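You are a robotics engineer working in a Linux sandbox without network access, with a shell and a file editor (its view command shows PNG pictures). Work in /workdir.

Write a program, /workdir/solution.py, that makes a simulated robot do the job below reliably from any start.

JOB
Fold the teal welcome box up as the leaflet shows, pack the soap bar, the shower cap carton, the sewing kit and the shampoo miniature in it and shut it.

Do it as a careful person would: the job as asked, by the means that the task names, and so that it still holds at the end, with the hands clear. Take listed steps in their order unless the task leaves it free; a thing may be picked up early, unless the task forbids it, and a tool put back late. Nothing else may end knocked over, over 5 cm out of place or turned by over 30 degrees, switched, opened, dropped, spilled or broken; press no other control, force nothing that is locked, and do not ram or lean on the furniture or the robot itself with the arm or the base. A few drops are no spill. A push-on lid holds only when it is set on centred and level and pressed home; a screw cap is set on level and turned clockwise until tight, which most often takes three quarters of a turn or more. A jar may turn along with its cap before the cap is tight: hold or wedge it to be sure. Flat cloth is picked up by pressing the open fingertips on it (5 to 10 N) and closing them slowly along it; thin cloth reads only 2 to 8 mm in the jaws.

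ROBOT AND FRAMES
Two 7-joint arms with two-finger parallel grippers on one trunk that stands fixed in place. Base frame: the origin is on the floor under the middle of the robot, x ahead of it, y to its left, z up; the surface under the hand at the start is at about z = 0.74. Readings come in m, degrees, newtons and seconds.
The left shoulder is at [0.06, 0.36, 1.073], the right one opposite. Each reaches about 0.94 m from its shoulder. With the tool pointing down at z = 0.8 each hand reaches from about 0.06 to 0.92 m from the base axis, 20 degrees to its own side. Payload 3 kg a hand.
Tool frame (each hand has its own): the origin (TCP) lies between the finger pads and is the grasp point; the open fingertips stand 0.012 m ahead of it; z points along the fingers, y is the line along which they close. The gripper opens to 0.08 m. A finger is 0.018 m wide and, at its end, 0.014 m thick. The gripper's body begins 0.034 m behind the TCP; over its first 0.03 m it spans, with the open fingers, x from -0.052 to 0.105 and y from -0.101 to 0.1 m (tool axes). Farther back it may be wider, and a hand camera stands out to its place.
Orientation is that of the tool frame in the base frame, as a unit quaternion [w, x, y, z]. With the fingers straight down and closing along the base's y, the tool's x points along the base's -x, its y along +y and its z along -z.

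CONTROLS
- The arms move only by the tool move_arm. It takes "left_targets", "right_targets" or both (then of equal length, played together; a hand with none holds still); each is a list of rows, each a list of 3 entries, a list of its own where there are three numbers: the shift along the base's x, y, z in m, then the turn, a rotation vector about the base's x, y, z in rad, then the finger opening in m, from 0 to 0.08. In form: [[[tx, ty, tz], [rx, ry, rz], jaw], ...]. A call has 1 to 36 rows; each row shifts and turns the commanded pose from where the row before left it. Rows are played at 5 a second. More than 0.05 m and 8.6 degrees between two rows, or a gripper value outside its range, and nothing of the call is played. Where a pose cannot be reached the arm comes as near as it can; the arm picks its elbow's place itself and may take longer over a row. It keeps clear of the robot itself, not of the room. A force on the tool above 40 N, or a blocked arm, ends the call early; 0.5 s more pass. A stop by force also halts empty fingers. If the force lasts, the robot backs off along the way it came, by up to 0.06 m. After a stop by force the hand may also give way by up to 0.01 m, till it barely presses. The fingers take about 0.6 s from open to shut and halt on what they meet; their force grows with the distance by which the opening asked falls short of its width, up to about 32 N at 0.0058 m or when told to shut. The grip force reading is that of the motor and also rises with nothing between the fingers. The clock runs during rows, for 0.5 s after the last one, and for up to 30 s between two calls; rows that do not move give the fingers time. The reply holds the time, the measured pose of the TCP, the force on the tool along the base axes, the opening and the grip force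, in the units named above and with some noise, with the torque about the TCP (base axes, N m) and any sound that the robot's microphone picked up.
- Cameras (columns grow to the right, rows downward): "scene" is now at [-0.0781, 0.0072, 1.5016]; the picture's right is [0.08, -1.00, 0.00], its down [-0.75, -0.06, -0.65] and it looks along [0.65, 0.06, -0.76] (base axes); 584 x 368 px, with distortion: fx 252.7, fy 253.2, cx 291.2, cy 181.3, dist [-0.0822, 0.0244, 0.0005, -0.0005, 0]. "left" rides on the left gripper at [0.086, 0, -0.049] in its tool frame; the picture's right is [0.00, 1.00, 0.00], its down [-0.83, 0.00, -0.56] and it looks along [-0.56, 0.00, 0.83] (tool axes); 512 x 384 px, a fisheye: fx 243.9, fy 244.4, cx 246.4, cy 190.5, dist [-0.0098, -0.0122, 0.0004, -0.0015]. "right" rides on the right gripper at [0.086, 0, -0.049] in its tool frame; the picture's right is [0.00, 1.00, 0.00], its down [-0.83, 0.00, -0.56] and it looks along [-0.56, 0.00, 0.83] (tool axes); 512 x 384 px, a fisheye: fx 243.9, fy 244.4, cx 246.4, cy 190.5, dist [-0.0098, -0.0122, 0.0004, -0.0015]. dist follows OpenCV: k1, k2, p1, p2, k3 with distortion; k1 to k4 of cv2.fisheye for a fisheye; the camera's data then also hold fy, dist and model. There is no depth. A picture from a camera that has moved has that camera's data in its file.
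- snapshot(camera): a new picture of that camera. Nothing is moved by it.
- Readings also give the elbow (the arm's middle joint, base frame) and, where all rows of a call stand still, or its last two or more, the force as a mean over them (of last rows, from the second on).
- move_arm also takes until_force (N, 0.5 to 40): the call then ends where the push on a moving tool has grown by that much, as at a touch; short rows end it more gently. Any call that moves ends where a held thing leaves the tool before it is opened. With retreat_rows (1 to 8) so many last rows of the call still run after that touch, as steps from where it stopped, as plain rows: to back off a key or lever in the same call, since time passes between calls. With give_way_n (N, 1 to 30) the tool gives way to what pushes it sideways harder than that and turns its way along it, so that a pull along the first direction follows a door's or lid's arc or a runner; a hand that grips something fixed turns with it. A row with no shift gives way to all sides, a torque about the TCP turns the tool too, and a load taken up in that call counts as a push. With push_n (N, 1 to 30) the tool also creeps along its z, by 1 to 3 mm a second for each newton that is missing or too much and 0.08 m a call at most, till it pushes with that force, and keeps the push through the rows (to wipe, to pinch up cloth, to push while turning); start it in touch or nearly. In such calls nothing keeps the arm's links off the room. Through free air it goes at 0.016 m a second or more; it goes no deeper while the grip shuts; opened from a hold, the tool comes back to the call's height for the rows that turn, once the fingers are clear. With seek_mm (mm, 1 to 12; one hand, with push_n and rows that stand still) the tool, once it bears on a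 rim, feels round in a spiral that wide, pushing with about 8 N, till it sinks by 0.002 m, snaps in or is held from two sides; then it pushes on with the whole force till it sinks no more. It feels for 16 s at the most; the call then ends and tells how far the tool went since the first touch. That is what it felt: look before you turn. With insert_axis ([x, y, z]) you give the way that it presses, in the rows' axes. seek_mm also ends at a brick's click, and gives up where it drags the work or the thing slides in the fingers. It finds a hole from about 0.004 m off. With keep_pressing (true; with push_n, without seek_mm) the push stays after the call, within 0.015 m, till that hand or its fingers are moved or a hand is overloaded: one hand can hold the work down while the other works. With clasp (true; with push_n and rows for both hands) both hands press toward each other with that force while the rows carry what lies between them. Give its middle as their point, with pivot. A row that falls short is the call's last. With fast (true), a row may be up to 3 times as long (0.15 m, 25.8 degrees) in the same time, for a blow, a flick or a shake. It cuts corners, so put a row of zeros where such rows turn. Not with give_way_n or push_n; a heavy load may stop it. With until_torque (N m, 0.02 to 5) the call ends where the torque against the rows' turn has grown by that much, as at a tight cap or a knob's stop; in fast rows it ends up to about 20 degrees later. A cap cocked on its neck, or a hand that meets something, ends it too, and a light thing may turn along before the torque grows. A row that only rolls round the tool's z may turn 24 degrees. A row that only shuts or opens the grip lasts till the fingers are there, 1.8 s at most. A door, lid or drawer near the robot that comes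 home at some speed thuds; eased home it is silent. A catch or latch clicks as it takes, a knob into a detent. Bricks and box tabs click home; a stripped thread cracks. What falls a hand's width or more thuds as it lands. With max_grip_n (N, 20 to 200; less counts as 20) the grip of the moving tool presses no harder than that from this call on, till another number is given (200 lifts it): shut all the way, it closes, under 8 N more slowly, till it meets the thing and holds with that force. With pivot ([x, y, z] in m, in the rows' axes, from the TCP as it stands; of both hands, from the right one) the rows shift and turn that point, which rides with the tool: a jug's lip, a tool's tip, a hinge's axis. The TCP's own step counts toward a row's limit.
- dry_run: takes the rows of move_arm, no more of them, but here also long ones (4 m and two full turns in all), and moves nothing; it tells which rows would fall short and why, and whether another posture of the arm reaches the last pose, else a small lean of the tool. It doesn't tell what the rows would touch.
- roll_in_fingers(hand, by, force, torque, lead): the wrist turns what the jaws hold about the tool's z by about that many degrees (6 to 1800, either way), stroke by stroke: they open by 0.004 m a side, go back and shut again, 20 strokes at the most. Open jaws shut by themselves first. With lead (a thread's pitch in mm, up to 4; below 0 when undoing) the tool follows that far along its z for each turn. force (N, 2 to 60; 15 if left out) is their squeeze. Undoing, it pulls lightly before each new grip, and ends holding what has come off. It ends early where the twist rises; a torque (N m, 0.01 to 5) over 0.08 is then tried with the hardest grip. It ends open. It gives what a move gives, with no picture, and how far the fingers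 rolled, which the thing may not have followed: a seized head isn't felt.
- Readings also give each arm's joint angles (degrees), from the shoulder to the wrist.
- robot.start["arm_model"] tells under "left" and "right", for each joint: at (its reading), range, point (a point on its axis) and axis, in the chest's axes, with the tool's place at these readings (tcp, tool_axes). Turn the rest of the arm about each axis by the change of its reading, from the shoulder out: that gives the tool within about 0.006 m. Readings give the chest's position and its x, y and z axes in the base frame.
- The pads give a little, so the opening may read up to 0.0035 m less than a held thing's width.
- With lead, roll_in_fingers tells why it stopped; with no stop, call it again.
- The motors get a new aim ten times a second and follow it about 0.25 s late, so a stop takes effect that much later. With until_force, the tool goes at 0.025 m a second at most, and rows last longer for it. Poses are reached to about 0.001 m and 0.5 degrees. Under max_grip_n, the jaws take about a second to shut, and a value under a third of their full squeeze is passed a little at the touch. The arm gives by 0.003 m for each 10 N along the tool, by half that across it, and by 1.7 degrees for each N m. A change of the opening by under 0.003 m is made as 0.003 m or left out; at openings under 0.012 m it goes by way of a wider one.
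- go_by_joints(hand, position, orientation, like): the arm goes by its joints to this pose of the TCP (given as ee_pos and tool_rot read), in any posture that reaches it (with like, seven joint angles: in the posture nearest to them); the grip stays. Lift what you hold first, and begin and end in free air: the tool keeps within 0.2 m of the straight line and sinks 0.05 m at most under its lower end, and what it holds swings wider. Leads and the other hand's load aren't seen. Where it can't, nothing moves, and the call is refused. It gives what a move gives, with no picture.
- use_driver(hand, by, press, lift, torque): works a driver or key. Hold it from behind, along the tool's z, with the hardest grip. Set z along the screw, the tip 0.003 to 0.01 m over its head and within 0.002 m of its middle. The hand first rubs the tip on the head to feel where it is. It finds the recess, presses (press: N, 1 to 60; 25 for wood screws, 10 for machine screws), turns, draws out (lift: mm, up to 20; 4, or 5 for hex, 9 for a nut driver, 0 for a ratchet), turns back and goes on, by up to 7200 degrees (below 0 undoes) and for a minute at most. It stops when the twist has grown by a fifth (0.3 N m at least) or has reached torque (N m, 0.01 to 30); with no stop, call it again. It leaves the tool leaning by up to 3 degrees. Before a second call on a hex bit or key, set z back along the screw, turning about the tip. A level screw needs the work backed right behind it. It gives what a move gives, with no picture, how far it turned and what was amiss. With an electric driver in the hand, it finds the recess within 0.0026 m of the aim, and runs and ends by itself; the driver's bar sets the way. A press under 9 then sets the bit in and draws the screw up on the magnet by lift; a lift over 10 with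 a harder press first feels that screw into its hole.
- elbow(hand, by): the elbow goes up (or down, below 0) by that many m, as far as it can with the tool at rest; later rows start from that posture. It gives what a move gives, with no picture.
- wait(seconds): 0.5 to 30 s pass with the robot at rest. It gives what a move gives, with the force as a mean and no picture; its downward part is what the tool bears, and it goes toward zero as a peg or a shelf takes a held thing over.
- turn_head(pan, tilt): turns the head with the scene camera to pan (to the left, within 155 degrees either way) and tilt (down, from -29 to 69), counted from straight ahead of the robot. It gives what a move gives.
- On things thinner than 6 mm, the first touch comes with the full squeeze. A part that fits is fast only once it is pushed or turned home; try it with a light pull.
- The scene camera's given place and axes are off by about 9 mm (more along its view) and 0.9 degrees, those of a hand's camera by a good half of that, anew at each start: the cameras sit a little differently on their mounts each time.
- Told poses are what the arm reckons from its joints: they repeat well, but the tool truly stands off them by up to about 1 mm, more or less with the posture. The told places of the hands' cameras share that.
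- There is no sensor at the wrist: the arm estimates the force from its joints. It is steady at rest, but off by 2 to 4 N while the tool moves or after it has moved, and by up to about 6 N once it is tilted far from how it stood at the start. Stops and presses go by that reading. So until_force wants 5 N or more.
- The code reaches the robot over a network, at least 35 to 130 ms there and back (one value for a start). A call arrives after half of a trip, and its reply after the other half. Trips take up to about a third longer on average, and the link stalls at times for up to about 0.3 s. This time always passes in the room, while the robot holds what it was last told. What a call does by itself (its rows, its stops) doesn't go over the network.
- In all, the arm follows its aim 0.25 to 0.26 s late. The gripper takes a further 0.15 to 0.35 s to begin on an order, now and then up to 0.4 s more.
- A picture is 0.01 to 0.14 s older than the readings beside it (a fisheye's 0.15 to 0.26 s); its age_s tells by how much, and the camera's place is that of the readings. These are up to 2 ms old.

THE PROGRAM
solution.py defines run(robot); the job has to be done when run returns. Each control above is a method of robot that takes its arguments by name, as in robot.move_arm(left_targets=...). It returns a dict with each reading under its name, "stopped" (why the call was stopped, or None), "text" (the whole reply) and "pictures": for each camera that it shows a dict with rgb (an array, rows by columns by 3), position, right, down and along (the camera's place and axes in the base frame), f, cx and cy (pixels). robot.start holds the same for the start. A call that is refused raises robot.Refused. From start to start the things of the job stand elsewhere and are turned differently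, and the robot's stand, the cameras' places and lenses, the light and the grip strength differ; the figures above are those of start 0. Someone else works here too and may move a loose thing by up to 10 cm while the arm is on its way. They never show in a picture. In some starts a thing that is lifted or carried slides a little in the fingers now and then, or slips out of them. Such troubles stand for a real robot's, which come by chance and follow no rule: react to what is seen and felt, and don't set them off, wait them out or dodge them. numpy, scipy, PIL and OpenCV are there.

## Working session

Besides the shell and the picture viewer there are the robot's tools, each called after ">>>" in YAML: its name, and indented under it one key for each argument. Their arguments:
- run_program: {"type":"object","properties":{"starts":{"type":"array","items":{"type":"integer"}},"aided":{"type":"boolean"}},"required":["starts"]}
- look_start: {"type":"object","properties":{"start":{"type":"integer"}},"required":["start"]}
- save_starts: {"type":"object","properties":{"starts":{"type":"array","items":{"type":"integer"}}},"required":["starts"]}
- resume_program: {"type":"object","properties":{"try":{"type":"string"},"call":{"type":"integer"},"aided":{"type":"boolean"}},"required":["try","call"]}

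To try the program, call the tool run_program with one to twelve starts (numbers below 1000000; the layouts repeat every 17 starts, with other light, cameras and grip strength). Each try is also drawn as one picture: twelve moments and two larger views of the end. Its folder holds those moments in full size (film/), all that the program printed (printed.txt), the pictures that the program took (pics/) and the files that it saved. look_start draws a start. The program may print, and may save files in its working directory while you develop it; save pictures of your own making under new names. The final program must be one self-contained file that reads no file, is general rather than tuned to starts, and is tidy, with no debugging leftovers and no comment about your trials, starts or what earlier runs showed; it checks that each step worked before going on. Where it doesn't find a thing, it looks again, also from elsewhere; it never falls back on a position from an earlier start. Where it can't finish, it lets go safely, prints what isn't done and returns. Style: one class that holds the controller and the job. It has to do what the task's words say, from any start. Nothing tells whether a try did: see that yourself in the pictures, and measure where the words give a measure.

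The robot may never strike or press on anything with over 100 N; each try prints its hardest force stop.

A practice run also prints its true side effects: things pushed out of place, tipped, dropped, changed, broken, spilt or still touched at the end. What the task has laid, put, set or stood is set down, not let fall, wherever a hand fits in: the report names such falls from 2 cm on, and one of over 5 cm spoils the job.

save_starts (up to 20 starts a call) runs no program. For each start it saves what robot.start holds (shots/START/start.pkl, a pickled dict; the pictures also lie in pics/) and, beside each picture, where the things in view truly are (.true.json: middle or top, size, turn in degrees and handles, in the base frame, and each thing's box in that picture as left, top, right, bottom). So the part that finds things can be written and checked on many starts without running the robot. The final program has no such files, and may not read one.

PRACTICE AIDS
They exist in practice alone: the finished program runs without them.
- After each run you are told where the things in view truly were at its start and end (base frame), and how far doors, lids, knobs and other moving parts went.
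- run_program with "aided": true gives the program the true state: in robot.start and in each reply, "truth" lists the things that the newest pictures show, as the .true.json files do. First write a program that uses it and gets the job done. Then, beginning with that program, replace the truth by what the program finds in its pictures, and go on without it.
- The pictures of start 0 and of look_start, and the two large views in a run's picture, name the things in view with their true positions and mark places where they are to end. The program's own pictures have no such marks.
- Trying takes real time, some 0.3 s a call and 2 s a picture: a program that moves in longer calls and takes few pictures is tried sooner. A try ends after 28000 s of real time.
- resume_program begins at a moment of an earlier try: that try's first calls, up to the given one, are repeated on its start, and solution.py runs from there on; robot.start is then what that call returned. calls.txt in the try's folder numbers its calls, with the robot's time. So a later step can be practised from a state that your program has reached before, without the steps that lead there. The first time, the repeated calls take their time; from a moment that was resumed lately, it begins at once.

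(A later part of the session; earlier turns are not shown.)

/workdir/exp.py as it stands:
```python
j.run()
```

```bash
cd /workdir; sed -n 900,1250p final.py
```

```text
    def lock_front(self, short):
        """Pinches the inner wall shut at its foot, then pushes it down until both tabs click into their slots. Leaning outward in the
        pinch lifts tabs that drag on the base. A front that was rolled before is taken short, as it slips sooner from the inner finger."""
        h = 'left'
        self.straddle(120, 28 - short, 8, 1, 4 - short / 2)
        self.release('right')
        self.park('right')
        self.straddle(135, 31 - short, 4, 1, 3 - short / 2)
        self.straddle(142, 36 - short, 0, 1, 3 - short / 2)
        for jaw, z in ((31 - 0.62 * short, 8), (27.9, 4.5), (24, 4.5), (20, 4.5), (16, 4.5), (12, 4.5), (0, 5)):
            self.pinch((1.5 - max(jaw, 10), z), 0, max(jaw, 10) / 2, jaw, 200 if jaw < 25 else 20)
        for lean in (5, 10, 0, -6, 6, 12, 0):
            if self.width(h) > 13:
                self.pinch((-6, 5.5), lean, 0, 0, 200)
        for _ in range(6):
            if self.clicks < 2 and self.width(h) < 14:
                self.grip(h, 17)
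                self.play({h: [self.front((-3.4, 13), 0, 0, None)]}, step=3)
                self.grip(h, 0, max_grip_n=20)
                for z, lean in ((7, 0), (6, -4), (5, -8), (4, -12)):
                    if self.clicks < 2:
                        self.pinch((-3.4, z), lean, 0, 0)
        self.play({h: [self.front((-3.4, 11), 0, 0, 0)]}, step=3)
        self.grip(h, 80)

    def take(self, name, item, across, size, margin):
        """Brings a hand's open fingers down round a thing; gives that hand and its pose over the box, or None if they land on something."""
        x, y, az = ITEMS[name][3]

        def grasp(z, jaw=None):
            return np.r_[item[:2], self.table + item[3] + z + TIP], rot('z', item[2] + across + flip) @ FLIP, jaw

        def inside(z):
            return self.at((*([x, y] - 19 * ray(az)), z), az, 0, across + spin)

        options = {}
        for h, flip, spin in itertools.product(HANDS, (0, 180), (90, -90)):
            turn = abs(wrap(self.box[2] + az + spin - item[2] - flip))
            options[h, flip, spin] = self.room(h, [grasp(6), inside(10)]) - turn / 30 + 15 * (h == 'left')
        h, flip, spin = max(options, key=options.get)
        self.park(OTHER[h])
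        self.travel(h, grasp(50, size + 2 * margin), grasp(6), inside(10))
        close = self.spot(h, self.picture(h), name, item[:2])
        if close is not None and np.linalg.norm(close[:2] - item[:2]) < 9 and abs(sin(close[2] - item[2])) < 0.3:
            item = np.r_[close[:2], item[2] + wrap(2 * (close[2] - item[2])) / 2, close[3]]
        elif np.linalg.norm(item[:2] - self.doubted) > 5:
            self.doubted = item[:2]
            raise RuntimeError('it is not where it was')
        self.follow(h, [grasp(50), grasp(24)])
        return (h, inside(55)) if self.play({h: [grasp(5.5)]}, step=3, until_force=10) else None

    def carry(self, name, item, others):
        """Takes a thing by its width, or by its length where others lie too near, and sets it down in the box short of its place."""
        length, width = ITEMS[name][:2]

        def leeway(across, size, margin):
            fingers = [(x, s * (size / 2 + margin + y)) for x in (-9, 0, 9) for y in (0, FINGER) for s in (1, -1)]
            fingers = placed(fingers, item[:3] + [0, 0, across])
            return min([2] + [(abs((fingers - pose[:2]) @ rot('z', pose[2])[:2, :2]) - np.divide(ITEMS[other][:2], 2)).max(1).min()
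                              for other, pose in others.items()])

        grips = [(across, size, margin) for margin in (8, 3.5) for across, size in ((0, width), (90, length)) if not across or 'shampoo' not in name]
        for across, size, margin in sorted(grips, key=lambda grip: -leeway(*grip)):
            if taken := self.take(name, item, across, size, margin):
                break
        else:
            raise RuntimeError('the fingers found no room beside it')
        h, (end, R, _) = taken
        self.grip(h, 0, max_grip_n=20)
        way = end[:2] - item[:2]
        near = item[:2] + way * max(0, 1 - 170 / np.linalg.norm(way))
        level = self.table + TIP + max(38, item[3] + 17)
        try:
            for pose in (np.r_[item[:2], level], None, None), (np.r_[near, level], R, None), (np.r_[near, end[2]], R, None), (end, R, None):
                for tries_left in range(3, -1, -1):
                    if abs(self.width(h) - size) > 5 or not tries_left:
                        raise RuntimeError('it was missed or lost, or the hand was stopped')
                    if self.play({h: [pose]}, step=20):
                        break
                    self.wait(1.5)
        finally:
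            self.seen[name] = self.pos(h)[:2]
            self.set_down(h)

    def set_down(self, h):
        """Lowers what the hand holds until it rests, lets go and lifts clear."""
        if self.width(h) > 8:
            for z, step in ((24, 5), (14, 2), (7.5, 1.5)):
                self.shift(h, [0, 0, min(0, self.table + TIP + z - self.p[h][2])], step=step, until_force=7)
            self.grip(h, min(self.width(h) + 8, 80))
        self.shift(h, [0, 0, 50], max_grip_n=200)

    def push(self, name, back, aside):
        """Pushes a thing on to its place with the shut fingers; it lies back from that place and aside of it."""
        _, width, _, (x, y, az) = ITEMS[name]

        def track(spin):
            return [self.at((*([x, y] - (width / 2 + gap) * ray(az) - aside * ray(az + 90)), z), az, 0, spin, 0, 0)
                    for gap, z in ((back + 22, 30), (back + 22, 9), (13, 9), (19, 9), (19, 70))]

        h, spin = max(itertools.product(HANDS, (90, -90)), key=lambda way: min(self.room(way[0], track(way[1])), 12) + (way[0] == 'left'))
        poses = track(spin)
        self.park(OTHER[h])
        self.travel(h, *poses)
        self.follow(h, poses[1:2], step=4, until_force=10)
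        self.follow(h, poses[2:], step=5)
        self.seen[name] = self.world(x, y, 0)[:2]

    def lid(self, t, r, above=0.):
        """The point at r along the lid and above its outer face, as y and z, when it has swung by t in all."""
        bend = max(min(t / 2, 10), t - 90)
        return [59.1, 1.5] + 40.9 * ray(t - bend) + r * ray(t) + above * ray(t - 90)

    def follow_held(self, track):
        """The right hand follows the track bit by bit, and goes back if the left loses the box, before that tips over."""
        for k in range(0, len(track), 2):
            self.follow('right', track[k:k + 2])
            if self.force('left')[2] < 7:
                self.follow('right', track[max(k - 3, 0):k + 2][::-1])
                raise RuntimeError('the box slipped from under the left hand')

    def swing_lid(self, aim):
        """The right hand raises the lid by its flap, then pushes it over; the left holds the front wall, first by its outer corner, then
        on its top at aim. With the right's rear finger as a stop behind the box, the left tucks the flap in, whose spring keeps it shut."""
        h = 'right'

        def clamp(t, jaw=None):
            flap = 75 - t / 4
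            return self.at((0, *(self.lid(t, 108.4) + 12 * ray(t + flap))), 90, 90 - t - flap, spin, 0, jaw)

        def push(t):
            if t < 72:
                return self.at((0, *(self.lid(t, 109.9, 1.5) - 20 * ray(72))), 90, 37, spin, 40, 52)
            if t < 143:
                return self.at((0, *self.lid(t, np.interp(t, [72, 100, 143], [90, 85, 56]), 1.5)), 90, 37, spin, 40, 52)
            return self.at((0, *self.lid(t, 42, 1.5)), 90, 37, spin, 26, 52)

        def pivot(lean):
            return self.at((0, 61.6, 27), 90, lean, spin, -26, 52)

        def tuck(y, z):
            return self.at((0, y, z), -90, 45, 0, 8.7, 50)

        def path():
            return [clamp(0, 40), clamp(65), push(30), push(90), push(160), pivot(22)]

        rooms = {}
        for spin in (90, -90):
            rooms[spin] = self.room(h, path())
        spin = max(rooms, key=rooms.get)
        low, R, _ = push(30)
        low = low + rot('z', self.box[2]) @ [0, 25, 0]
        self.park(h)
        if self.angle['back wall'] + self.angle['lid'] < 28:
            self.hold('left', (-45, -66.3), -90, lean=35, jaw=50, force=24, z=40.3, push=6)
            self.travel(h, *path())
            self.grip(h, 0, max_grip_n=20)
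            if not 1.2 < self.width(h) < 6:
                raise RuntimeError('the lid flap was missed')
            self.follow_held([clamp(t) for t in range(5, 66, 5)])
            self.wait(8)
            self.follow(h, [clamp(t) for t in range(60, 29, -5)])
            self.grip(h, 52)
            self.shift(h, self.ori(h) @ [0, 0, -35])
            self.follow(h, [(low + [0, 0, 80], R, None)])
            self.release('left')
        else:
            self.hover(h, (low, R, 52), *path()[2:])
        self.hold('left', (0, aim), -90, lean=45, jaw=50, force=22, z=45, push=2)
        self.follow(h, [(low + [0, 0, 80], R, None), (low, R, None)])
        self.follow_held([push(t) for t in (*range(30, 143, 4), 145, 148)])
        self.release('left', 0)
        self.follow('left', [tuck(-90, 75), tuck(-90, 100)])
        self.follow(h, [push(t) for t in (152, 156, 158)])
        self.follow('left', [tuck(-74, 95), tuck(-59, 79)], step=10)
        self.follow('left', [tuck(-56.5, 76), tuck(-48.5, 69.5), tuck(-42.7, 67.6), tuck(-38.5, 67.6)], step=2)
        self.play({h: [pivot(lean) for lean in (35, 33, 31, 29)], 'left': [tuck(-39, 64.6), tuck(-39.5, 62.6)]})
        self.follow('left', [tuck(-50, 62.6)], step=2)
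        self.follow('left', [tuck(-110, 115)])
        self.follow(h, [pivot(lean) for lean in (27, 25, 23)])
        self.shift(h, rot('z', self.box[2]) @ [0, 5, 16], step=2)
        self.park(h)

    def press_lid(self):
        """Presses the lid's edge down; where the fingertips get down to the front wall's top, they press that level as well."""
        self.angle['lid flap'] = 86
        self.travel('left', self.at((0, -59, 66), -90, 0, 0, -8.7, 70))
        self.shift('left', [0, 0, -24], step=2, until_force=15)
        flush = self.pos('left')[2] < self.table + TIP + 48.5
        if flush:
            self.hold('left', (0, -60), -90, lean=0, z=45)
        self.release('left')
        return flush

    def let_go(self):
        """Opens the jaws a little where they hold something, then takes both hands up and away."""
        for h in HANDS:
            self.loosen(h)
            self.release(h)
        for h in HANDS + HANDS:
            with contextlib.suppress(RuntimeError):
                self.park(h)

    # ---- the job

    def survey(self):
        for h in HANDS:
            self.park(h)
        for pan, tilt in ((None, None), (0, 45), (-25, 45), (25, 45)):
            if pan is not None:
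                self.last = self.robot.turn_head(pan=pan, tilt=tilt)
            pic = self.picture('scene')
            self.box = pose = self.search([pic])
            if pose is not None:
                self.chart(pic, pose)
                self.locate('right')
                self.chart(pic, pose)
                return
        raise RuntimeError('the box is not in sight')

    def raise_sides(self):
        def hindrance(h, side):
            s = SIGN[side]
            room = max(self.room(h, [self.at((x * s, 0, 3), 90 - 90 * s, lean, spin, 45) for x, lean in ((72, 4), (40, -8), (40, -33))])
                       for spin in (90, -90))
            return (self.crowding('edge', [(160 * s, 0)], self.box, 15) + self.crowding('things', [(170 * s, 0)], self.box, 20)
                    + self.crowding('tall', [(207 * s, 32), (207 * s, -32), (96 * s, 115), (96 * s, -115)], self.box, 40)
                    + 3 * max(0, 12 - room) + 8 * (h == 'left') - 10 * self.angle[side + ' side'] - s)

        todo = list(SIGN)
        while todo:
            h, side = min(itertools.product(HANDS, todo), key=lambda choice: hindrance(*choice))
            s = SIGN[side]
            todo.remove(side)
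            self.park(OTHER[h])
            if h == 'left':
                self.locate(h)
            self.set_panel(h, side + ' side', 91, (96.5 * s, 0), 90 - 90 * s, 41.2, push=4)
            self.park('left')
            self.slide(s, self.workplace(-s * len(todo)), 12, side + ' side')
        self.park('right')
        self.locate('left')
        self.park('left')

    def fold_ears(self):
        for h, end, t, angle, y, lean in (('right', 'back', 1, 122, -128, 15), ('left', 'front', -1, 124, 140, 30)):
            names = {'%s %s ear' % (side, end): s for side, s in SIGN.items()}
            for more in (0, 5, 10, None):
                todo = [name for name in names if self.angle[name] < (78 if t > 0 else 82)]
                if not todo:
                    break
                if more is None:
                    raise RuntimeError('the %s does not stay in' % todo[0])
                self.park(h)
                self.hold(OTHER[h], (0, y), -90 * t, lean)
                for name in todo:
                    self.fold_ear(h, names[name], t, angle + more)
                self.release(OTHER[h])
                self.park(OTHER[h])
                self.locate(h, *todo)

    def roll_front(self):
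        """The front is kinked at the wall's top, so that a pad gets under its edge, then raised, rolled over and locked."""
        self.front_spin = min((90, -90), key=lambda spin: cos(self.box[2] - 90 + spin))
        for tries_left in range(9, -1, -1):
            if self.angle['front wall'] >= 15:
                break
            if not tries_left:
                raise RuntimeError('the front wall does not rise')
            kinked = 1.9 * self.angle['front wall'] + self.angle['wall top'] + 0.85 * self.angle['inner wall'] > 9.5
            self.hover('left', self.front((110, 130), 6, 0, 40))
            self.hold('right', (0, 35 if kinked else 140), 90, jaw=40 if kinked else 70)
            with reported('front wall'):
                self.break_front() if kinked else self.fold_panel('left', (0, -100.2), -90, 45.8, 0, 40, 8)
            self.release('right')
            self.park('right')
            self.locate('left', *['front wall'] * int(kinked), 'wall top')
        sprung = self.angle['wall top'] + self.angle['inner wall'] > 70
        self.catch_front() if sprung else self.raise_front()
        self.angle.update({name: 90 for name in NAMES if name.endswith('side')})
        self.lock_front(5 * sprung)
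        if self.clicks < 2:
            raise RuntimeError('the tabs did not click')
        self.angle.update(dict.fromkeys(('front wall', 'wall top', 'inner wall', 'left front ear', 'right front ear'), 90.))

    def raise_lid_rim(self):
        self.locate('right')
        for side, s in SIGN.items():
            self.set_panel('right', side + ' lid wing', 93, (92.5 * s, 165), 90 - 90 * s, 32.2)
        self.set_panel('right', 'lid flap', 55, (0, 208.4), 90, 31.6)
        self.put_back()

    def pack(self):
        for name, (_, _, _, (x, y, az)) in ITEMS.items():
            for tries_left in range(7, -1, -1):
                item, others = self.seek(name)
                lies = self.local(np.r_[item[:2], 0])
                back, aside, _ = rot('z', -az) @ ([x, y, 0] - lies)
                in_line = item[3] < 8 and abs(aside) < 14 and -15 < back < 32 and abs(cos(item[2] - self.box[2] - az)) < 0.45
                if in_line and back < 6 or tries_left < 3 and abs(lies[0]) < 80 and abs(lies[1]) < 42 and item[3] < 23:
                    break
                if not tries_left:
                    raise RuntimeError('the %s is not in the box' % name)
                with reported(name):
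                    self.push(name, back, aside) if in_line else self.carry(name, item, others)
        self.park('right')
        self.locate('left')

    def shut(self):
        for tries_left in range(3, -1, -1):
            if self.angle['back wall'] + self.angle['lid'] > 160:
                flush = self.press_lid()
                self.locate('left', 'back wall', 'lid')
                if flush and self.angle['back wall'] + self.angle['lid'] > 176:
                    return self.park('left')
            elif tries_left:
                if self.angle['back wall'] + self.angle['lid'] < 60 and self.astray(self.workplace(), 30):
                    self.put_back()
                    self.locate('left')
                self.swing_lid(next(self.aims))
                self.locate('left', 'back wall', 'lid')
        raise RuntimeError('the lid does not stay shut')

    def run(self):
        """Does the steps in turn. After a trouble it lets go, looks at the panels that were in hand and takes the step up again."""
        steps = [('find the box', self.survey, None),
                 ('raise the sides', self.raise_sides, ['left side', 'right side']),
                 ('turn the ears in', self.fold_ears, []),
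                 ('roll the front wall over', self.roll_front, ['front wall', 'wall top', 'inner wall']),
                 ("raise the lid's wings and flap", self.raise_lid_rim, []),
                 ('pack the four things', self.pack, []),
                 ('shut the lid', self.shut, ['back wall', 'lid'])]
        for k, (title, step, panels) in enumerate(steps):
            for attempt in range(4):
                try:
                    if attempt and panels is not None:
                        self.locate('left', *panels)
                    step()
                    break
                except Exception as trouble:
                    print('Trouble while trying to %s: %s.' % (title, trouble))
                    self.let_go()
            else:
                print('Not done: %s.' % ', '.join(title for title, _, _ in steps[k:]))
                return
        print('The box is folded, packed and shut.')


def run(robot):
    Job(robot).run()
```

```bash
cd /workdir; diff runs/084_start85/solution.py final.py | head -300; cat dev.py | head -150
```

```text
0a1,4
> """Folds the teal welcome box as its leaflet shows, packs the four amenities in it and shuts it.
> 
> The box is modelled as hinged panels. Fitting that model to the hand cameras' pictures gives its pose and every fold's angle.
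> """
175c179
<         self.box, self.front_spin, self.clicks = None, 90, 0
---
>         self.box, self.front_spin, self.clicks, self.doubted = None, 90, 0, np.inf
177c181
<         self.aims = itertools.cycle((-57, -59, -55))
---
>         self.aims = itertools.cycle((-57.3, -59.5, -55))
534a539,553
>     def patches(self, pic, name):
>         """The hulls of the patches that have a thing's colour and stand out from their surroundings, for warmer and colder light."""
>         own, colours = ITEMS[name][2], (TEAL, WOOD, TRAY, *(item[2] for item in ITEMS.values()))
>         for warmth in (0, 1, 2, -1):
>             colour = cv2.blur(pic['colour'], (3, 3)) - warmth * np.float32([0.012, -0.03])
>             nearest = np.min([np.linalg.norm(colour - other, axis=2) for other in colours], 0)
>             mask = (np.linalg.norm(colour - own, axis=2) <= np.minimum(nearest, 0.22)) & (pic['rgb'].max(2) > 45)
>             labels = ndimage.label(ndimage.binary_opening(mask, np.ones((3, 3))), np.ones((3, 3)))[0]
>             for k in 1 + np.flatnonzero(np.bincount(labels.ravel())[1:] > 60):
>                 hull = cv2.convexHull(np.float32(np.argwhere(labels == k)[:, ::-1]))
>                 blob = filled(mask.shape, [hull])
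>                 rim = cv2.dilate(blob, None, iterations=4) > cv2.dilate(blob, None, iterations=2)
>                 if rim.any() and np.percentile(np.linalg.norm(colour[rim] - np.median(colour[labels == k], 0), axis=1), 30) > 0.07:
>                     yield hull
> 
537c556
<         length, width, own, _ = ITEMS[name]
---
>         length, width = ITEMS[name][:2]
539,542d557
<         colour = cv2.blur(pic['colour'], (3, 3))
<         nearest = np.min([np.linalg.norm(colour - other, axis=2) for other in (TEAL, WOOD, TRAY, *(item[2] for item in ITEMS.values()))], 0)
<         mask = (np.linalg.norm(colour - own, axis=2) <= np.minimum(nearest, 0.22)) & (pic['rgb'].max(2) > 45)
<         labels = ndimage.label(ndimage.binary_opening(mask, np.ones((3, 3))), np.ones((3, 3)))[0]
553,556c568,569
<         for k in 1 + np.flatnonzero(np.bincount(labels.ravel())[1:] > 60):
<             hull = cv2.convexHull(np.float32(np.argwhere(labels == k)[:, ::-1]))
<             blob = filled(mask.shape, [hull])
<             inside = sample(blob, cells) > 0
---
>         for hull in self.patches(pic, name):
>             inside = sample(filled(pic['teal'].shape, [hull]), cells) > 0
560,562d572
<             rim = ndimage.binary_dilation(blob, iterations=5) & ~ndimage.binary_dilation(blob, iterations=2)
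<             if np.percentile(np.linalg.norm(colour[rim] - np.median(colour[labels == k], 0), axis=1), 30) < 0.07:
<                 continue
568a579,580
>             else:
>                 share -= 0.04
621,624c633,639
<     def hold(self, h, xy, az, lean=30, jaw=70, force=26, z=3):
<         """Presses the card on the table with the fingertips' outer edges."""
<         self.travel(h, self.at((*xy, z + 9), az, lean, 0, -8.7, jaw))
<         self.play({h: [self.at((*xy, z - 4), az, lean, 0, -8.7)]}, step=2)
---
>     def hold(self, h, xy, az, lean=30, jaw=70, force=26, z=3, push=0):
>         """Presses the card on the table with the fingertips' outer edges at xy, and pushes it away from az."""
>         def pose(height):
>             return self.at((*xy, z + height), az, lean, 0, -8.7, jaw)
> 
>         self.travel(h, pose(9))
>         self.play({h: [pose(-4)]}, step=2)
626c641
<             miss = self.force(h) - [0, 0, force]
---
>             miss = self.force(h) - np.r_[push * ray(self.box[2] + az), force]
630c645
<             if self.pos(h)[2] < self.at((*xy, z - 6), az, lean, 0, -8.7)[0][2]:
---
>             if self.pos(h)[2] < pose(-6)[0][2]:
899c914
<         for _ in range(3):
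---
>         for _ in range(6):
927,928c942,946
<         before, item = item, self.spot(h, self.picture(h), name, item[:2])
<         if item is None or np.linalg.norm(item[:2] - before[:2]) > 9 or abs(sin(item[2] - before[2])) > 0.3:
---
>         close = self.spot(h, self.picture(h), name, item[:2])
>         if close is not None and np.linalg.norm(close[:2] - item[:2]) < 9 and abs(sin(close[2] - item[2])) < 0.3:
>             item = np.r_[close[:2], item[2] + wrap(2 * (close[2] - item[2])) / 2, close[3]]
>         elif np.linalg.norm(item[:2] - self.doubted) > 5:
>             self.doubted = item[:2]
930d947
<         item[2] = before[2] + wrap(2 * (item[2] - before[2])) / 2
932c949
<         return (h, inside(58)) if self.play({h: [grasp(5.5)]}, step=3, until_force=10) else None
---
>         return (h, inside(55)) if self.play({h: [grasp(5.5)]}, step=3, until_force=10) else None
961a979
>                     self.wait(1.5)
994a1013,1020
>     def follow_held(self, track):
>         """The right hand follows the track bit by bit, and goes back if the left loses the box, before that tips over."""
>         for k in range(0, len(track), 2):
>             self.follow('right', track[k:k + 2])
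>             if self.force('left')[2] < 7:
>                 self.follow('right', track[max(k - 3, 0):k + 2][::-1])
>                 raise RuntimeError('the box slipped from under the left hand')
> 
996,997c1022,1023
<         """The left hand holds the front wall's top at aim while the right raises the lid by its flap and pushes it over. With the right's
<         rear finger as a stop behind the box, the left tucks the flap in; its spring then keeps the lid shut."""
---
>         """The right hand raises the lid by its flap, then pushes it over; the left holds the front wall, first by its outer corner, then
>         on its top at aim. With the right's rear finger as a stop behind the box, the left tucks the flap in, whose spring keeps it shut."""
1000c1026,1027
<         def clamp(t, flap, jaw=None):
---
>         def clamp(t, jaw=None):
>             flap = 75 - t / 4
1017c1044
<             return [clamp(0, 75, 40), clamp(65, 62), push(30), push(90), push(160), pivot(22)]
---
>             return [clamp(0, 40), clamp(65), push(30), push(90), push(160), pivot(22)]
1026d1052
<         self.hold('left', (0, aim), -90, lean=45, jaw=50, force=20, z=45)
1027a1054
>             self.hold('left', (-45, -66.3), -90, lean=35, jaw=50, force=24, z=40.3, push=6)
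1032c1059
<             self.follow(h, [clamp(t, 75 - t / 5) for t in range(5, 66, 5)])
---
>             self.follow_held([clamp(t) for t in range(5, 66, 5)])
1034c1061
<             self.follow(h, [clamp(t, 62) for t in range(60, 29, -5)])
---
>             self.follow(h, [clamp(t) for t in range(60, 29, -5)])
1036a1064,1065
>             self.follow(h, [(low + [0, 0, 80], R, None)])
>             self.release('left')
1038a1068
>         self.hold('left', (0, aim), -90, lean=45, jaw=50, force=22, z=45, push=2)
1040c1070
<         self.follow(h, [push(t) for t in (*range(30, 143, 4), 145, 148)])
---
>         self.follow_held([push(t) for t in (*range(30, 143, 4), 145, 148)])
1052a1083,1093
>     def press_lid(self):
>         """Presses the lid's edge down; where the fingertips get down to the front wall's top, they press that level as well."""
>         self.angle['lid flap'] = 86
>         self.travel('left', self.at((0, -59, 66), -90, 0, 0, -8.7, 70))
>         self.shift('left', [0, 0, -24], step=2, until_force=15)
>         flush = self.pos('left')[2] < self.table + TIP + 48.5
>         if flush:
>             self.hold('left', (0, -60), -90, lean=0, z=45)
>         self.release('left')
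>         return flush
> 
1121c1162
<         """The front is first kinked at the wall's top, so that a pad gets under its edge, then raised, rolled over and locked."""
---
>         """The front is kinked at the wall's top, so that a pad gets under its edge, then raised, rolled over and locked."""
1142,1143c1183
<         self.angle.update({'front wall': 89.5, 'wall top': 80, 'inner wall': 99, 'left front ear': 90, 'right front ear': 90})
<         self.park('left')
---
>         self.angle.update(dict.fromkeys(('front wall', 'wall top', 'inner wall', 'left front ear', 'right front ear'), 90.))
1171,1173c1211
<                 self.angle['lid flap'] = 86
<                 self.hold('left', (0, -59), -90, lean=0, force=12, z=45)
<                 self.release('left')
---
>                 flush = self.press_lid()
1175c1213
<                 if self.angle['back wall'] + self.angle['lid'] > 174:
---
>                 if flush and self.angle['back wall'] + self.angle['lid'] > 176:
1211,1214c1249
<     import sys
<     sys.path.insert(0, '/workdir')
<     import dev
<     dev.main(Job, robot)
---
>     Job(robot).run()
"""Logging subclass: vision drives, the truth (when there) is only compared; with FIX it overrides gross errors."""
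import sys, numpy as np, traceback, pickle, time, builtins, os, cv2
from lib import rz
np.set_printoptions(precision=1, suppress=True, linewidth=160)
FIX=False
AB={'left side':'LS','right side':'RS','left front ear':'lfe','right front ear':'rfe','left back ear':'lbe','right back ear':'rbe','front wall':'FW','wall top':'WT','inner wall':'IW','back wall':'BW','lid':'LID','left lid wing':'lw','right lid wing':'rw','lid flap':'FLAP'}
PIV={'right side':(96.5,0),'left side':(-96.5,0),'back wall':(0,59.1),'front wall':(0,-59.2),'':(0,0)}
def named(truth): return {t['name'].replace('teal welcome box','').strip():t for t in truth}
def wrap(a): return (a+180)%360-180
def pose_of(T):
    A=[];P=[]
    for n,q in PIV.items():
        if n in T: A.append(q); P.append(np.array(T[n].get('pivot',T[n]['centre'])[:2])*1000)
    if len(A)<2 and '' not in T: return None
    A=np.array(A);P=np.array(P); yaw=T['']['yaw'] if '' in T else 0
    if len(A)>2 or '' not in T:
        a=A-A.mean(0); p=P-P.mean(0); yaw=np.degrees(np.arctan2((a[:,0]*p[:,1]-a[:,1]*p[:,0]).sum(),(a*p).sum()))
    return np.r_[(P-A@rz(yaw)[:2,:2].T).mean(0),yaw]
def slim(pic): return {k:(cv2.imencode('.png',v)[1] if k=='rgb' else v) for k,v in pic.items() if k not in('colour','valid','teal','dye')}
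def make(Job):
    class Dev(Job):
        def note(s):
            for l in s.last['text'].split('\n'):
                if l and not l.startswith(('time_s','left_','right_','chest','head','left joints','right joints','stops so')) and 'changed by as much' not in l: print('   !',s.n(),l[:100])
        def let_go(s):
            t=sys.exc_info()[1]; print('   ',repr(t)[:60],[(f.name,f.lineno) for f in traceback.extract_tb(t.__traceback__)[1:]]); Job.let_go(s)
        def play(s,*a,**k): r=Job.play(s,*a,**k); s.note(); return r
        def posture(s,*a): s.lastq=Job.posture(s,*a); return s.lastq
        def hover(s,h,*poses):
            Job.hover(s,h,*poses); q,room=s.lastq; got=np.array(s.last[h+'_joint angles'])
            if room<7 or abs(got-q).max()>25: print('   posture',s.n(),[f.name for f in traceback.extract_stack()[-5:-1] if f.name not in('travel','<module>','w')],h,q.round(),'room %.0f'%room,got.round())
        def adjust(s,*a): r=Job.adjust(s,*a); s.nfound=r[2]; s.mis=[]; return r
        def misfit(s,*a): r=Job.misfit(s,*a); s.mis.append(r); return r
        def n(s): return '#%d'%(s.robot._c[0])
        def picture(s,cam):
            pic=Job.picture(s,cam); pic['T']=named(s.robot.reply.get('truth',[])); return pic
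        def keep(s,kind,pics,**k):
            with open('looks.pkl','ab') as f: pickle.dump(dict(kind=kind,n=s.n(),pics=[slim(p) for p in pics],mount=dict(s.mount),white=dict(s.white),**k),f)
            s.kept+=1
        def chart(s,pic,pose): s.keep('chart',[pic],pose=pose,box=s.box); Job.chart(s,pic,pose)
        def fit(s,h,pics,pose,names=()):
            if pose is None: return False
            T={}
            for p in pics: T.update(p['T'])
            if T and len(pics)>1 and (pose_of(T) is None or any(n not in T for n in names)): T={**named(s.robot.snapshot(camera='scene')['truth']),**T}
            s.keep('fit',pics,h=h,pose=pose.copy(),angle=dict(s.angle),names=names,T=T)
            ok=Job.fit(s,h,pics,pose,names); b=pose_of(T); e=np.zeros(3) if b is None else s.box-b; e[2]=wrap(e[2])
            err={n:s.angle[n]-T[n]['now'] for n in AB if n in T}
            bad=abs(e).max()>3 or any(abs(err.get(n,0))>5 for n in names)
            print(s.n(),'L%d'%(s.kept-1),h[0],len(pics),'ok' if ok else 'NO','%d %d/%d'%(s.nfound,*(100*np.mean(s.mis,0))),'%.0f,%.0f,%.0f'%tuple(s.box),e if b is not None else '',
                  ' '.join('%s=%.0f/%s'%(AB[n],s.angle[n],'%.0f'%T[n]['now'] if n in T else '?') for n in AB if n in names or abs(err.get(n,0))>7),' '.join(getattr(s,'trace',[])),'<<<' if bad and ok else ''); s.trace=[]
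            s.shown.update({AB[n]:T[n]['now'] for n in names if n in T})
            if FIX and ok and bad and b is not None: s.box=b; s.angle.update({n:T[n]['now'] for n in AB if n in T})
            return ok
        def spot(s,h,pic,name,near):
            if getattr(s,'lastpic',None) is pic: return Job.spot(s,h,pic,name,near)
            s.lastpic=pic; s.keep('item',[pic],h=h,name=name,near=near,box=s.box.copy()); x=Job.spot(s,h,pic,name,near); t=pic['T'].get(name); out=''
            if x is not None: out='%s local %s'%(x.round(),s.local(np.r_[x[:2],0])[:2].round())
            if t is not None:
                c=np.array(t['centre'])*1000
                out+=' truth %s'%c if x is None else ' err %s %.0f z%.0f tilt %s'%(rz(-t['yaw'])[:2,:2]@(x[:2]-c[:2]),wrap(2*(x[2]-t['yaw']))/2,x[3]-(c[2]-8.5-s.table),t.get('tilt'))
            print(s.n(),'L%d'%(s.kept-1),name[:7],'NONE' if x is None else '',out); return x
        def log(s,tag,h=None):
            if tag.startswith('=='): return print(tag,s.n())
            B=rz(s.box[2]); out=''
            for k in ([h] if h else ('left','right')):
                out+=' %s %s F%s w%.1f g%.0f'%(k[0].upper(),s.local(s.pos(k)+s.ori(k)@[0,0,11.7]),np.int32(np.round(B.T@s.force(k))),s.width(k),s.squeeze(k))
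            ch={}
            if 'truth' in s.robot.start and tag.startswith('T') or 'truth' in s.robot.start and tag in ('up','pinch 120','pinch 142','low','shut','over','tucked','lid','pressed'):
                T=named(s.robot.snapshot(camera='scene').get('truth',[])); ch={a:T[n]['now'] for n,a in AB.items() if n in T and abs(T[n]['now']-s.shown.get(a,0))>1.4}; s.shown.update(ch)
            if not tag.startswith('lift'): print(s.n(),tag+out,'|',' '.join('%s=%.0f'%c for c in ch.items()))
    def logged(name,callers,hand):
        f=getattr(Job,name)
        def w(s,*a,**k):
            c=sys._getframe(1).f_code.co_name
            if not callers: s.log('== '+name)
            r=f(s,*a,**k)
            if c in callers: s.log(('T' if callers[c] else '')+'%s.%s:%d'%(c[:5],name[:3],sys._getframe(1).f_lineno),hand or a[0])
            return r
        setattr(Dev,name,w)
    for n in 'survey raise_sides fold_ears roll_front raise_lid_rim pack shut put_back'.split(): logged(n,{},None)
    logged('pinch',dict(straddle=1,lock_front=1,catch_front=1),'left')
    logged('grip',dict(lock_front=1,carry=0,swing_lid=0,set_down=0,slide=0),None)
    logged('follow',dict(swing_lid=1,raise_front=1,catch_front=1),None)
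    logged('hold',dict(swing_lid=1,shut=1,press_lid=1),None)
    logged('shift',dict(press_lid=1),None)
    f0=Job.follow
    def fol(s,*a,**k):
        f0(s,*a,**k); s.tr.append((s.local(s.pos('left')+s.ori('left')@[0,0,11.7]),rz(s.box[2]).T@s.force('left')))
    def held(s,track):
        s.tr=[]; keep=Dev.follow; Dev.follow=fol
        try: Job.follow_held(s,track)
        finally:
            Dev.follow=keep; print('   held Fy',' '.join('%.0f'%f[1] for p,f in s.tr),'| Fz',' '.join('%.0f'%f[2] for p,f in s.tr),'| y',' '.join('%.1f'%(p[1]-s.tr[0][0][1]) for p,f in s.tr)); s.log('Theld')
    Dev.follow_held=held
    return Dev
class Count:
    def __init__(s,r): s._r=r; s._c=[0]; s.start=r.start; s.Refused=r.Refused
    def __getattr__(s,k):
        f=getattr(s._r,k)
        def g(**kw):
            s._c[0]+=1
            try: s.reply=f(**kw)
            except s.Refused as e: print('   refused #%d'%s._c[0],k,str(e)[:110]); raise
            return s.reply
        return g
def main(Job,robot):
    f=open('log.txt','w'); p=builtins.print
    def pr(*a,**k): p(*a,**k,file=f); f.flush()
    builtins.print=pr
    j=make(Job)(Count(robot)); j.shown={}; j.kept=0; t0=time.time()
    try: exec(open('/workdir/exp.py').read(),dict(j=j,np=np,**{k:v for k,v in Job.__init__.__globals__.items() if k not in('np',)}))
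    except Exception as e: print(repr(e),[(f.name,f.lineno) for f in traceback.extract_tb(e.__traceback__)[1:]])
    print('end',j.n(),j.last['time_s'],'real %.0f'%(time.time()-t0)); builtins.print=p
def restore(j):
    """Takes up the state of the run whose calls.txt has this start's time; returns its name and call."""
    import glob,data
    t='%.1f s'%j.last['time_s']; hits=[]
    for d in sorted(glob.glob('/workdir/runs/0[89]*')+glob.glob('/workdir/runs/1*')):
        if not os.path.exists(d+'/looks.pkl') or not os.path.exists(d+'/calls.txt'): continue
        hits+=[(d,int(l.split()[0])) for l in open(d+'/calls.txt') if ' '+t in l and 'snapshot' not in l and (os.path.basename(d),int(l.split()[0])) in j.points]
    d,n=hits[0]; L=[l for l in data.looks(d) if int(l['n'][1:])<=n]
    def pics(l): j.white=dict(l['white']); return [j.develop(l.get('h','scene'),dict(p,rgb=cv2.imdecode(p['rgb'],1))) for p in l['pics']]
    l=[l for l in L if l['kind']=='chart'][-1]; j.box=l['box']; type(j).__mro__[1].chart(j,pics(l)[0],l['pose'])
    l=[l for l in L if l['kind']=='fit'][-1]; j.mount=dict(l['mount']); j.angle=dict(l['angle']); j.box=l['pose'].copy()
    type(j).__mro__[1].fit(j,l['h'],pics(l),l['pose'],l['names']); j.robot._c[0]=n
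    print('restored',d,n,j.box); return os.path.basename(d),n
```

```bash
cd /workdir; for s in 120 124 126; do echo == $s; cat runs/087_start$s/printed.txt; ls runs/087_start$s; done; for d in runs/084_start* runs/086_start*; do echo $d; grep -n -i "lid flap" $d/log.txt | cut -c1-220 | head -12; done
```

```text
== 120
The right side: the edge slipped off the pad.
The left side: the edge slipped off the pad.
The left lid wing: it found no way there; nothing moved.
The right lid wing: the edge slipped off the pad.
The lid flap: the edge slipped off the pad.
The lid flap: the edge slipped off the pad.
The lid flap: the edge slipped off the pad.
The lid flap: the edge slipped off the pad.
The lid flap: the edge slipped off the pad.
Trouble while trying to raise the lid's wings and flap: the lid flap does not stay up.
Trouble while trying to raise the lid's wings and flap: the right camera could not be brought over the work.
Trouble while trying to raise the lid's wings and flap: the right camera could not be brought over the work.
Trouble while trying to raise the lid's wings and flap: the right camera could not be brought over the work.
Not done: raise the lid's wings and flap, pack the four things, shut the lid.
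calls.txt
film
film.png
pics
printed.txt
solution.py
== 124
The front wall: the edge slipped off the pad.
Trouble while trying to roll the front wall over: the tabs did not click.
Trouble while trying to roll the front wall over: the tabs did not click.
Trouble while trying to roll the front wall over: the tabs did not click.
Trouble while trying to roll the front wall over: the tabs did not click.
Not done: roll the front wall over, raise the lid's wings and flap, pack the four things, shut the lid.
calls.txt
film
film.png
pics
printed.txt
solution.py
== 126
The right side: the edge slipped off the pad.
The right side: the right hand was stopped.
The left side: the edge slipped off the pad.
The left lid wing: the edge slipped off the pad.
The right lid wing: the edge slipped off the pad.
The lid flap: the edge slipped off the pad.
The lid flap: the edge slipped off the pad.
Trouble while trying to raise the lid's wings and flap: the lid flap does not stay up.
Trouble while trying to raise the lid's wings and flap: the right camera could not be brought over the work.
Trouble while trying to raise the lid's wings and flap: the right camera could not be brought over the work.
Trouble while trying to raise the lid's wings and flap: the right camera could not be brought over the work.
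Not done: raise the lid's wings and flap, pack the four things, shut the lid.
calls.txt
film
film.png
pics
printed.txt
solution.py
runs/084_start85
67:The lid flap: the edge slipped off the pad.
runs/084_start86
runs/084_start87
60:The lid flap: the edge slipped off the pad.
runs/084_start88
runs/084_start89
runs/084_start90
55:The lid flap: the edge slipped off the pad.
runs/084_start91
runs/084_start92
72:The lid flap: the edge slipped off the pad.
runs/084_start93
runs/084_start94
56:The lid flap: the edge slipped off the pad.
runs/084_start95
runs/084_start96
61:The lid flap: the edge slipped off the pad.
runs/086_start100
73:The lid flap: the edge slipped off the pad.
runs/086_start101
62:The lid flap: the edge slipped off the pad.
runs/086_start107
60:The lid flap: the edge slipped off the pad.
62:The lid flap: the edge slipped off the pad.
runs/086_start109
57:The lid flap: the edge slipped off the pad.
runs/086_start110
61:The lid flap: the edge slipped off the pad.
runs/086_start111
62:The lid flap: the edge slipped off the pad.
64:The lid flap: the edge slipped off the pad.
runs/086_start112
68:The lid flap: the edge slipped off the pad.
70:The lid flap: the edge slipped off the pad.
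runs/086_start113
runs/086_start115
66:The lid flap: the edge slipped off the pad.
runs/086_start116
65:The lid flap: the edge slipped off the pad.
runs/086_start97
54:The lid flap: the edge slipped off the pad.
runs/086_start99
67:The lid flap: the edge slipped off the pad.
```

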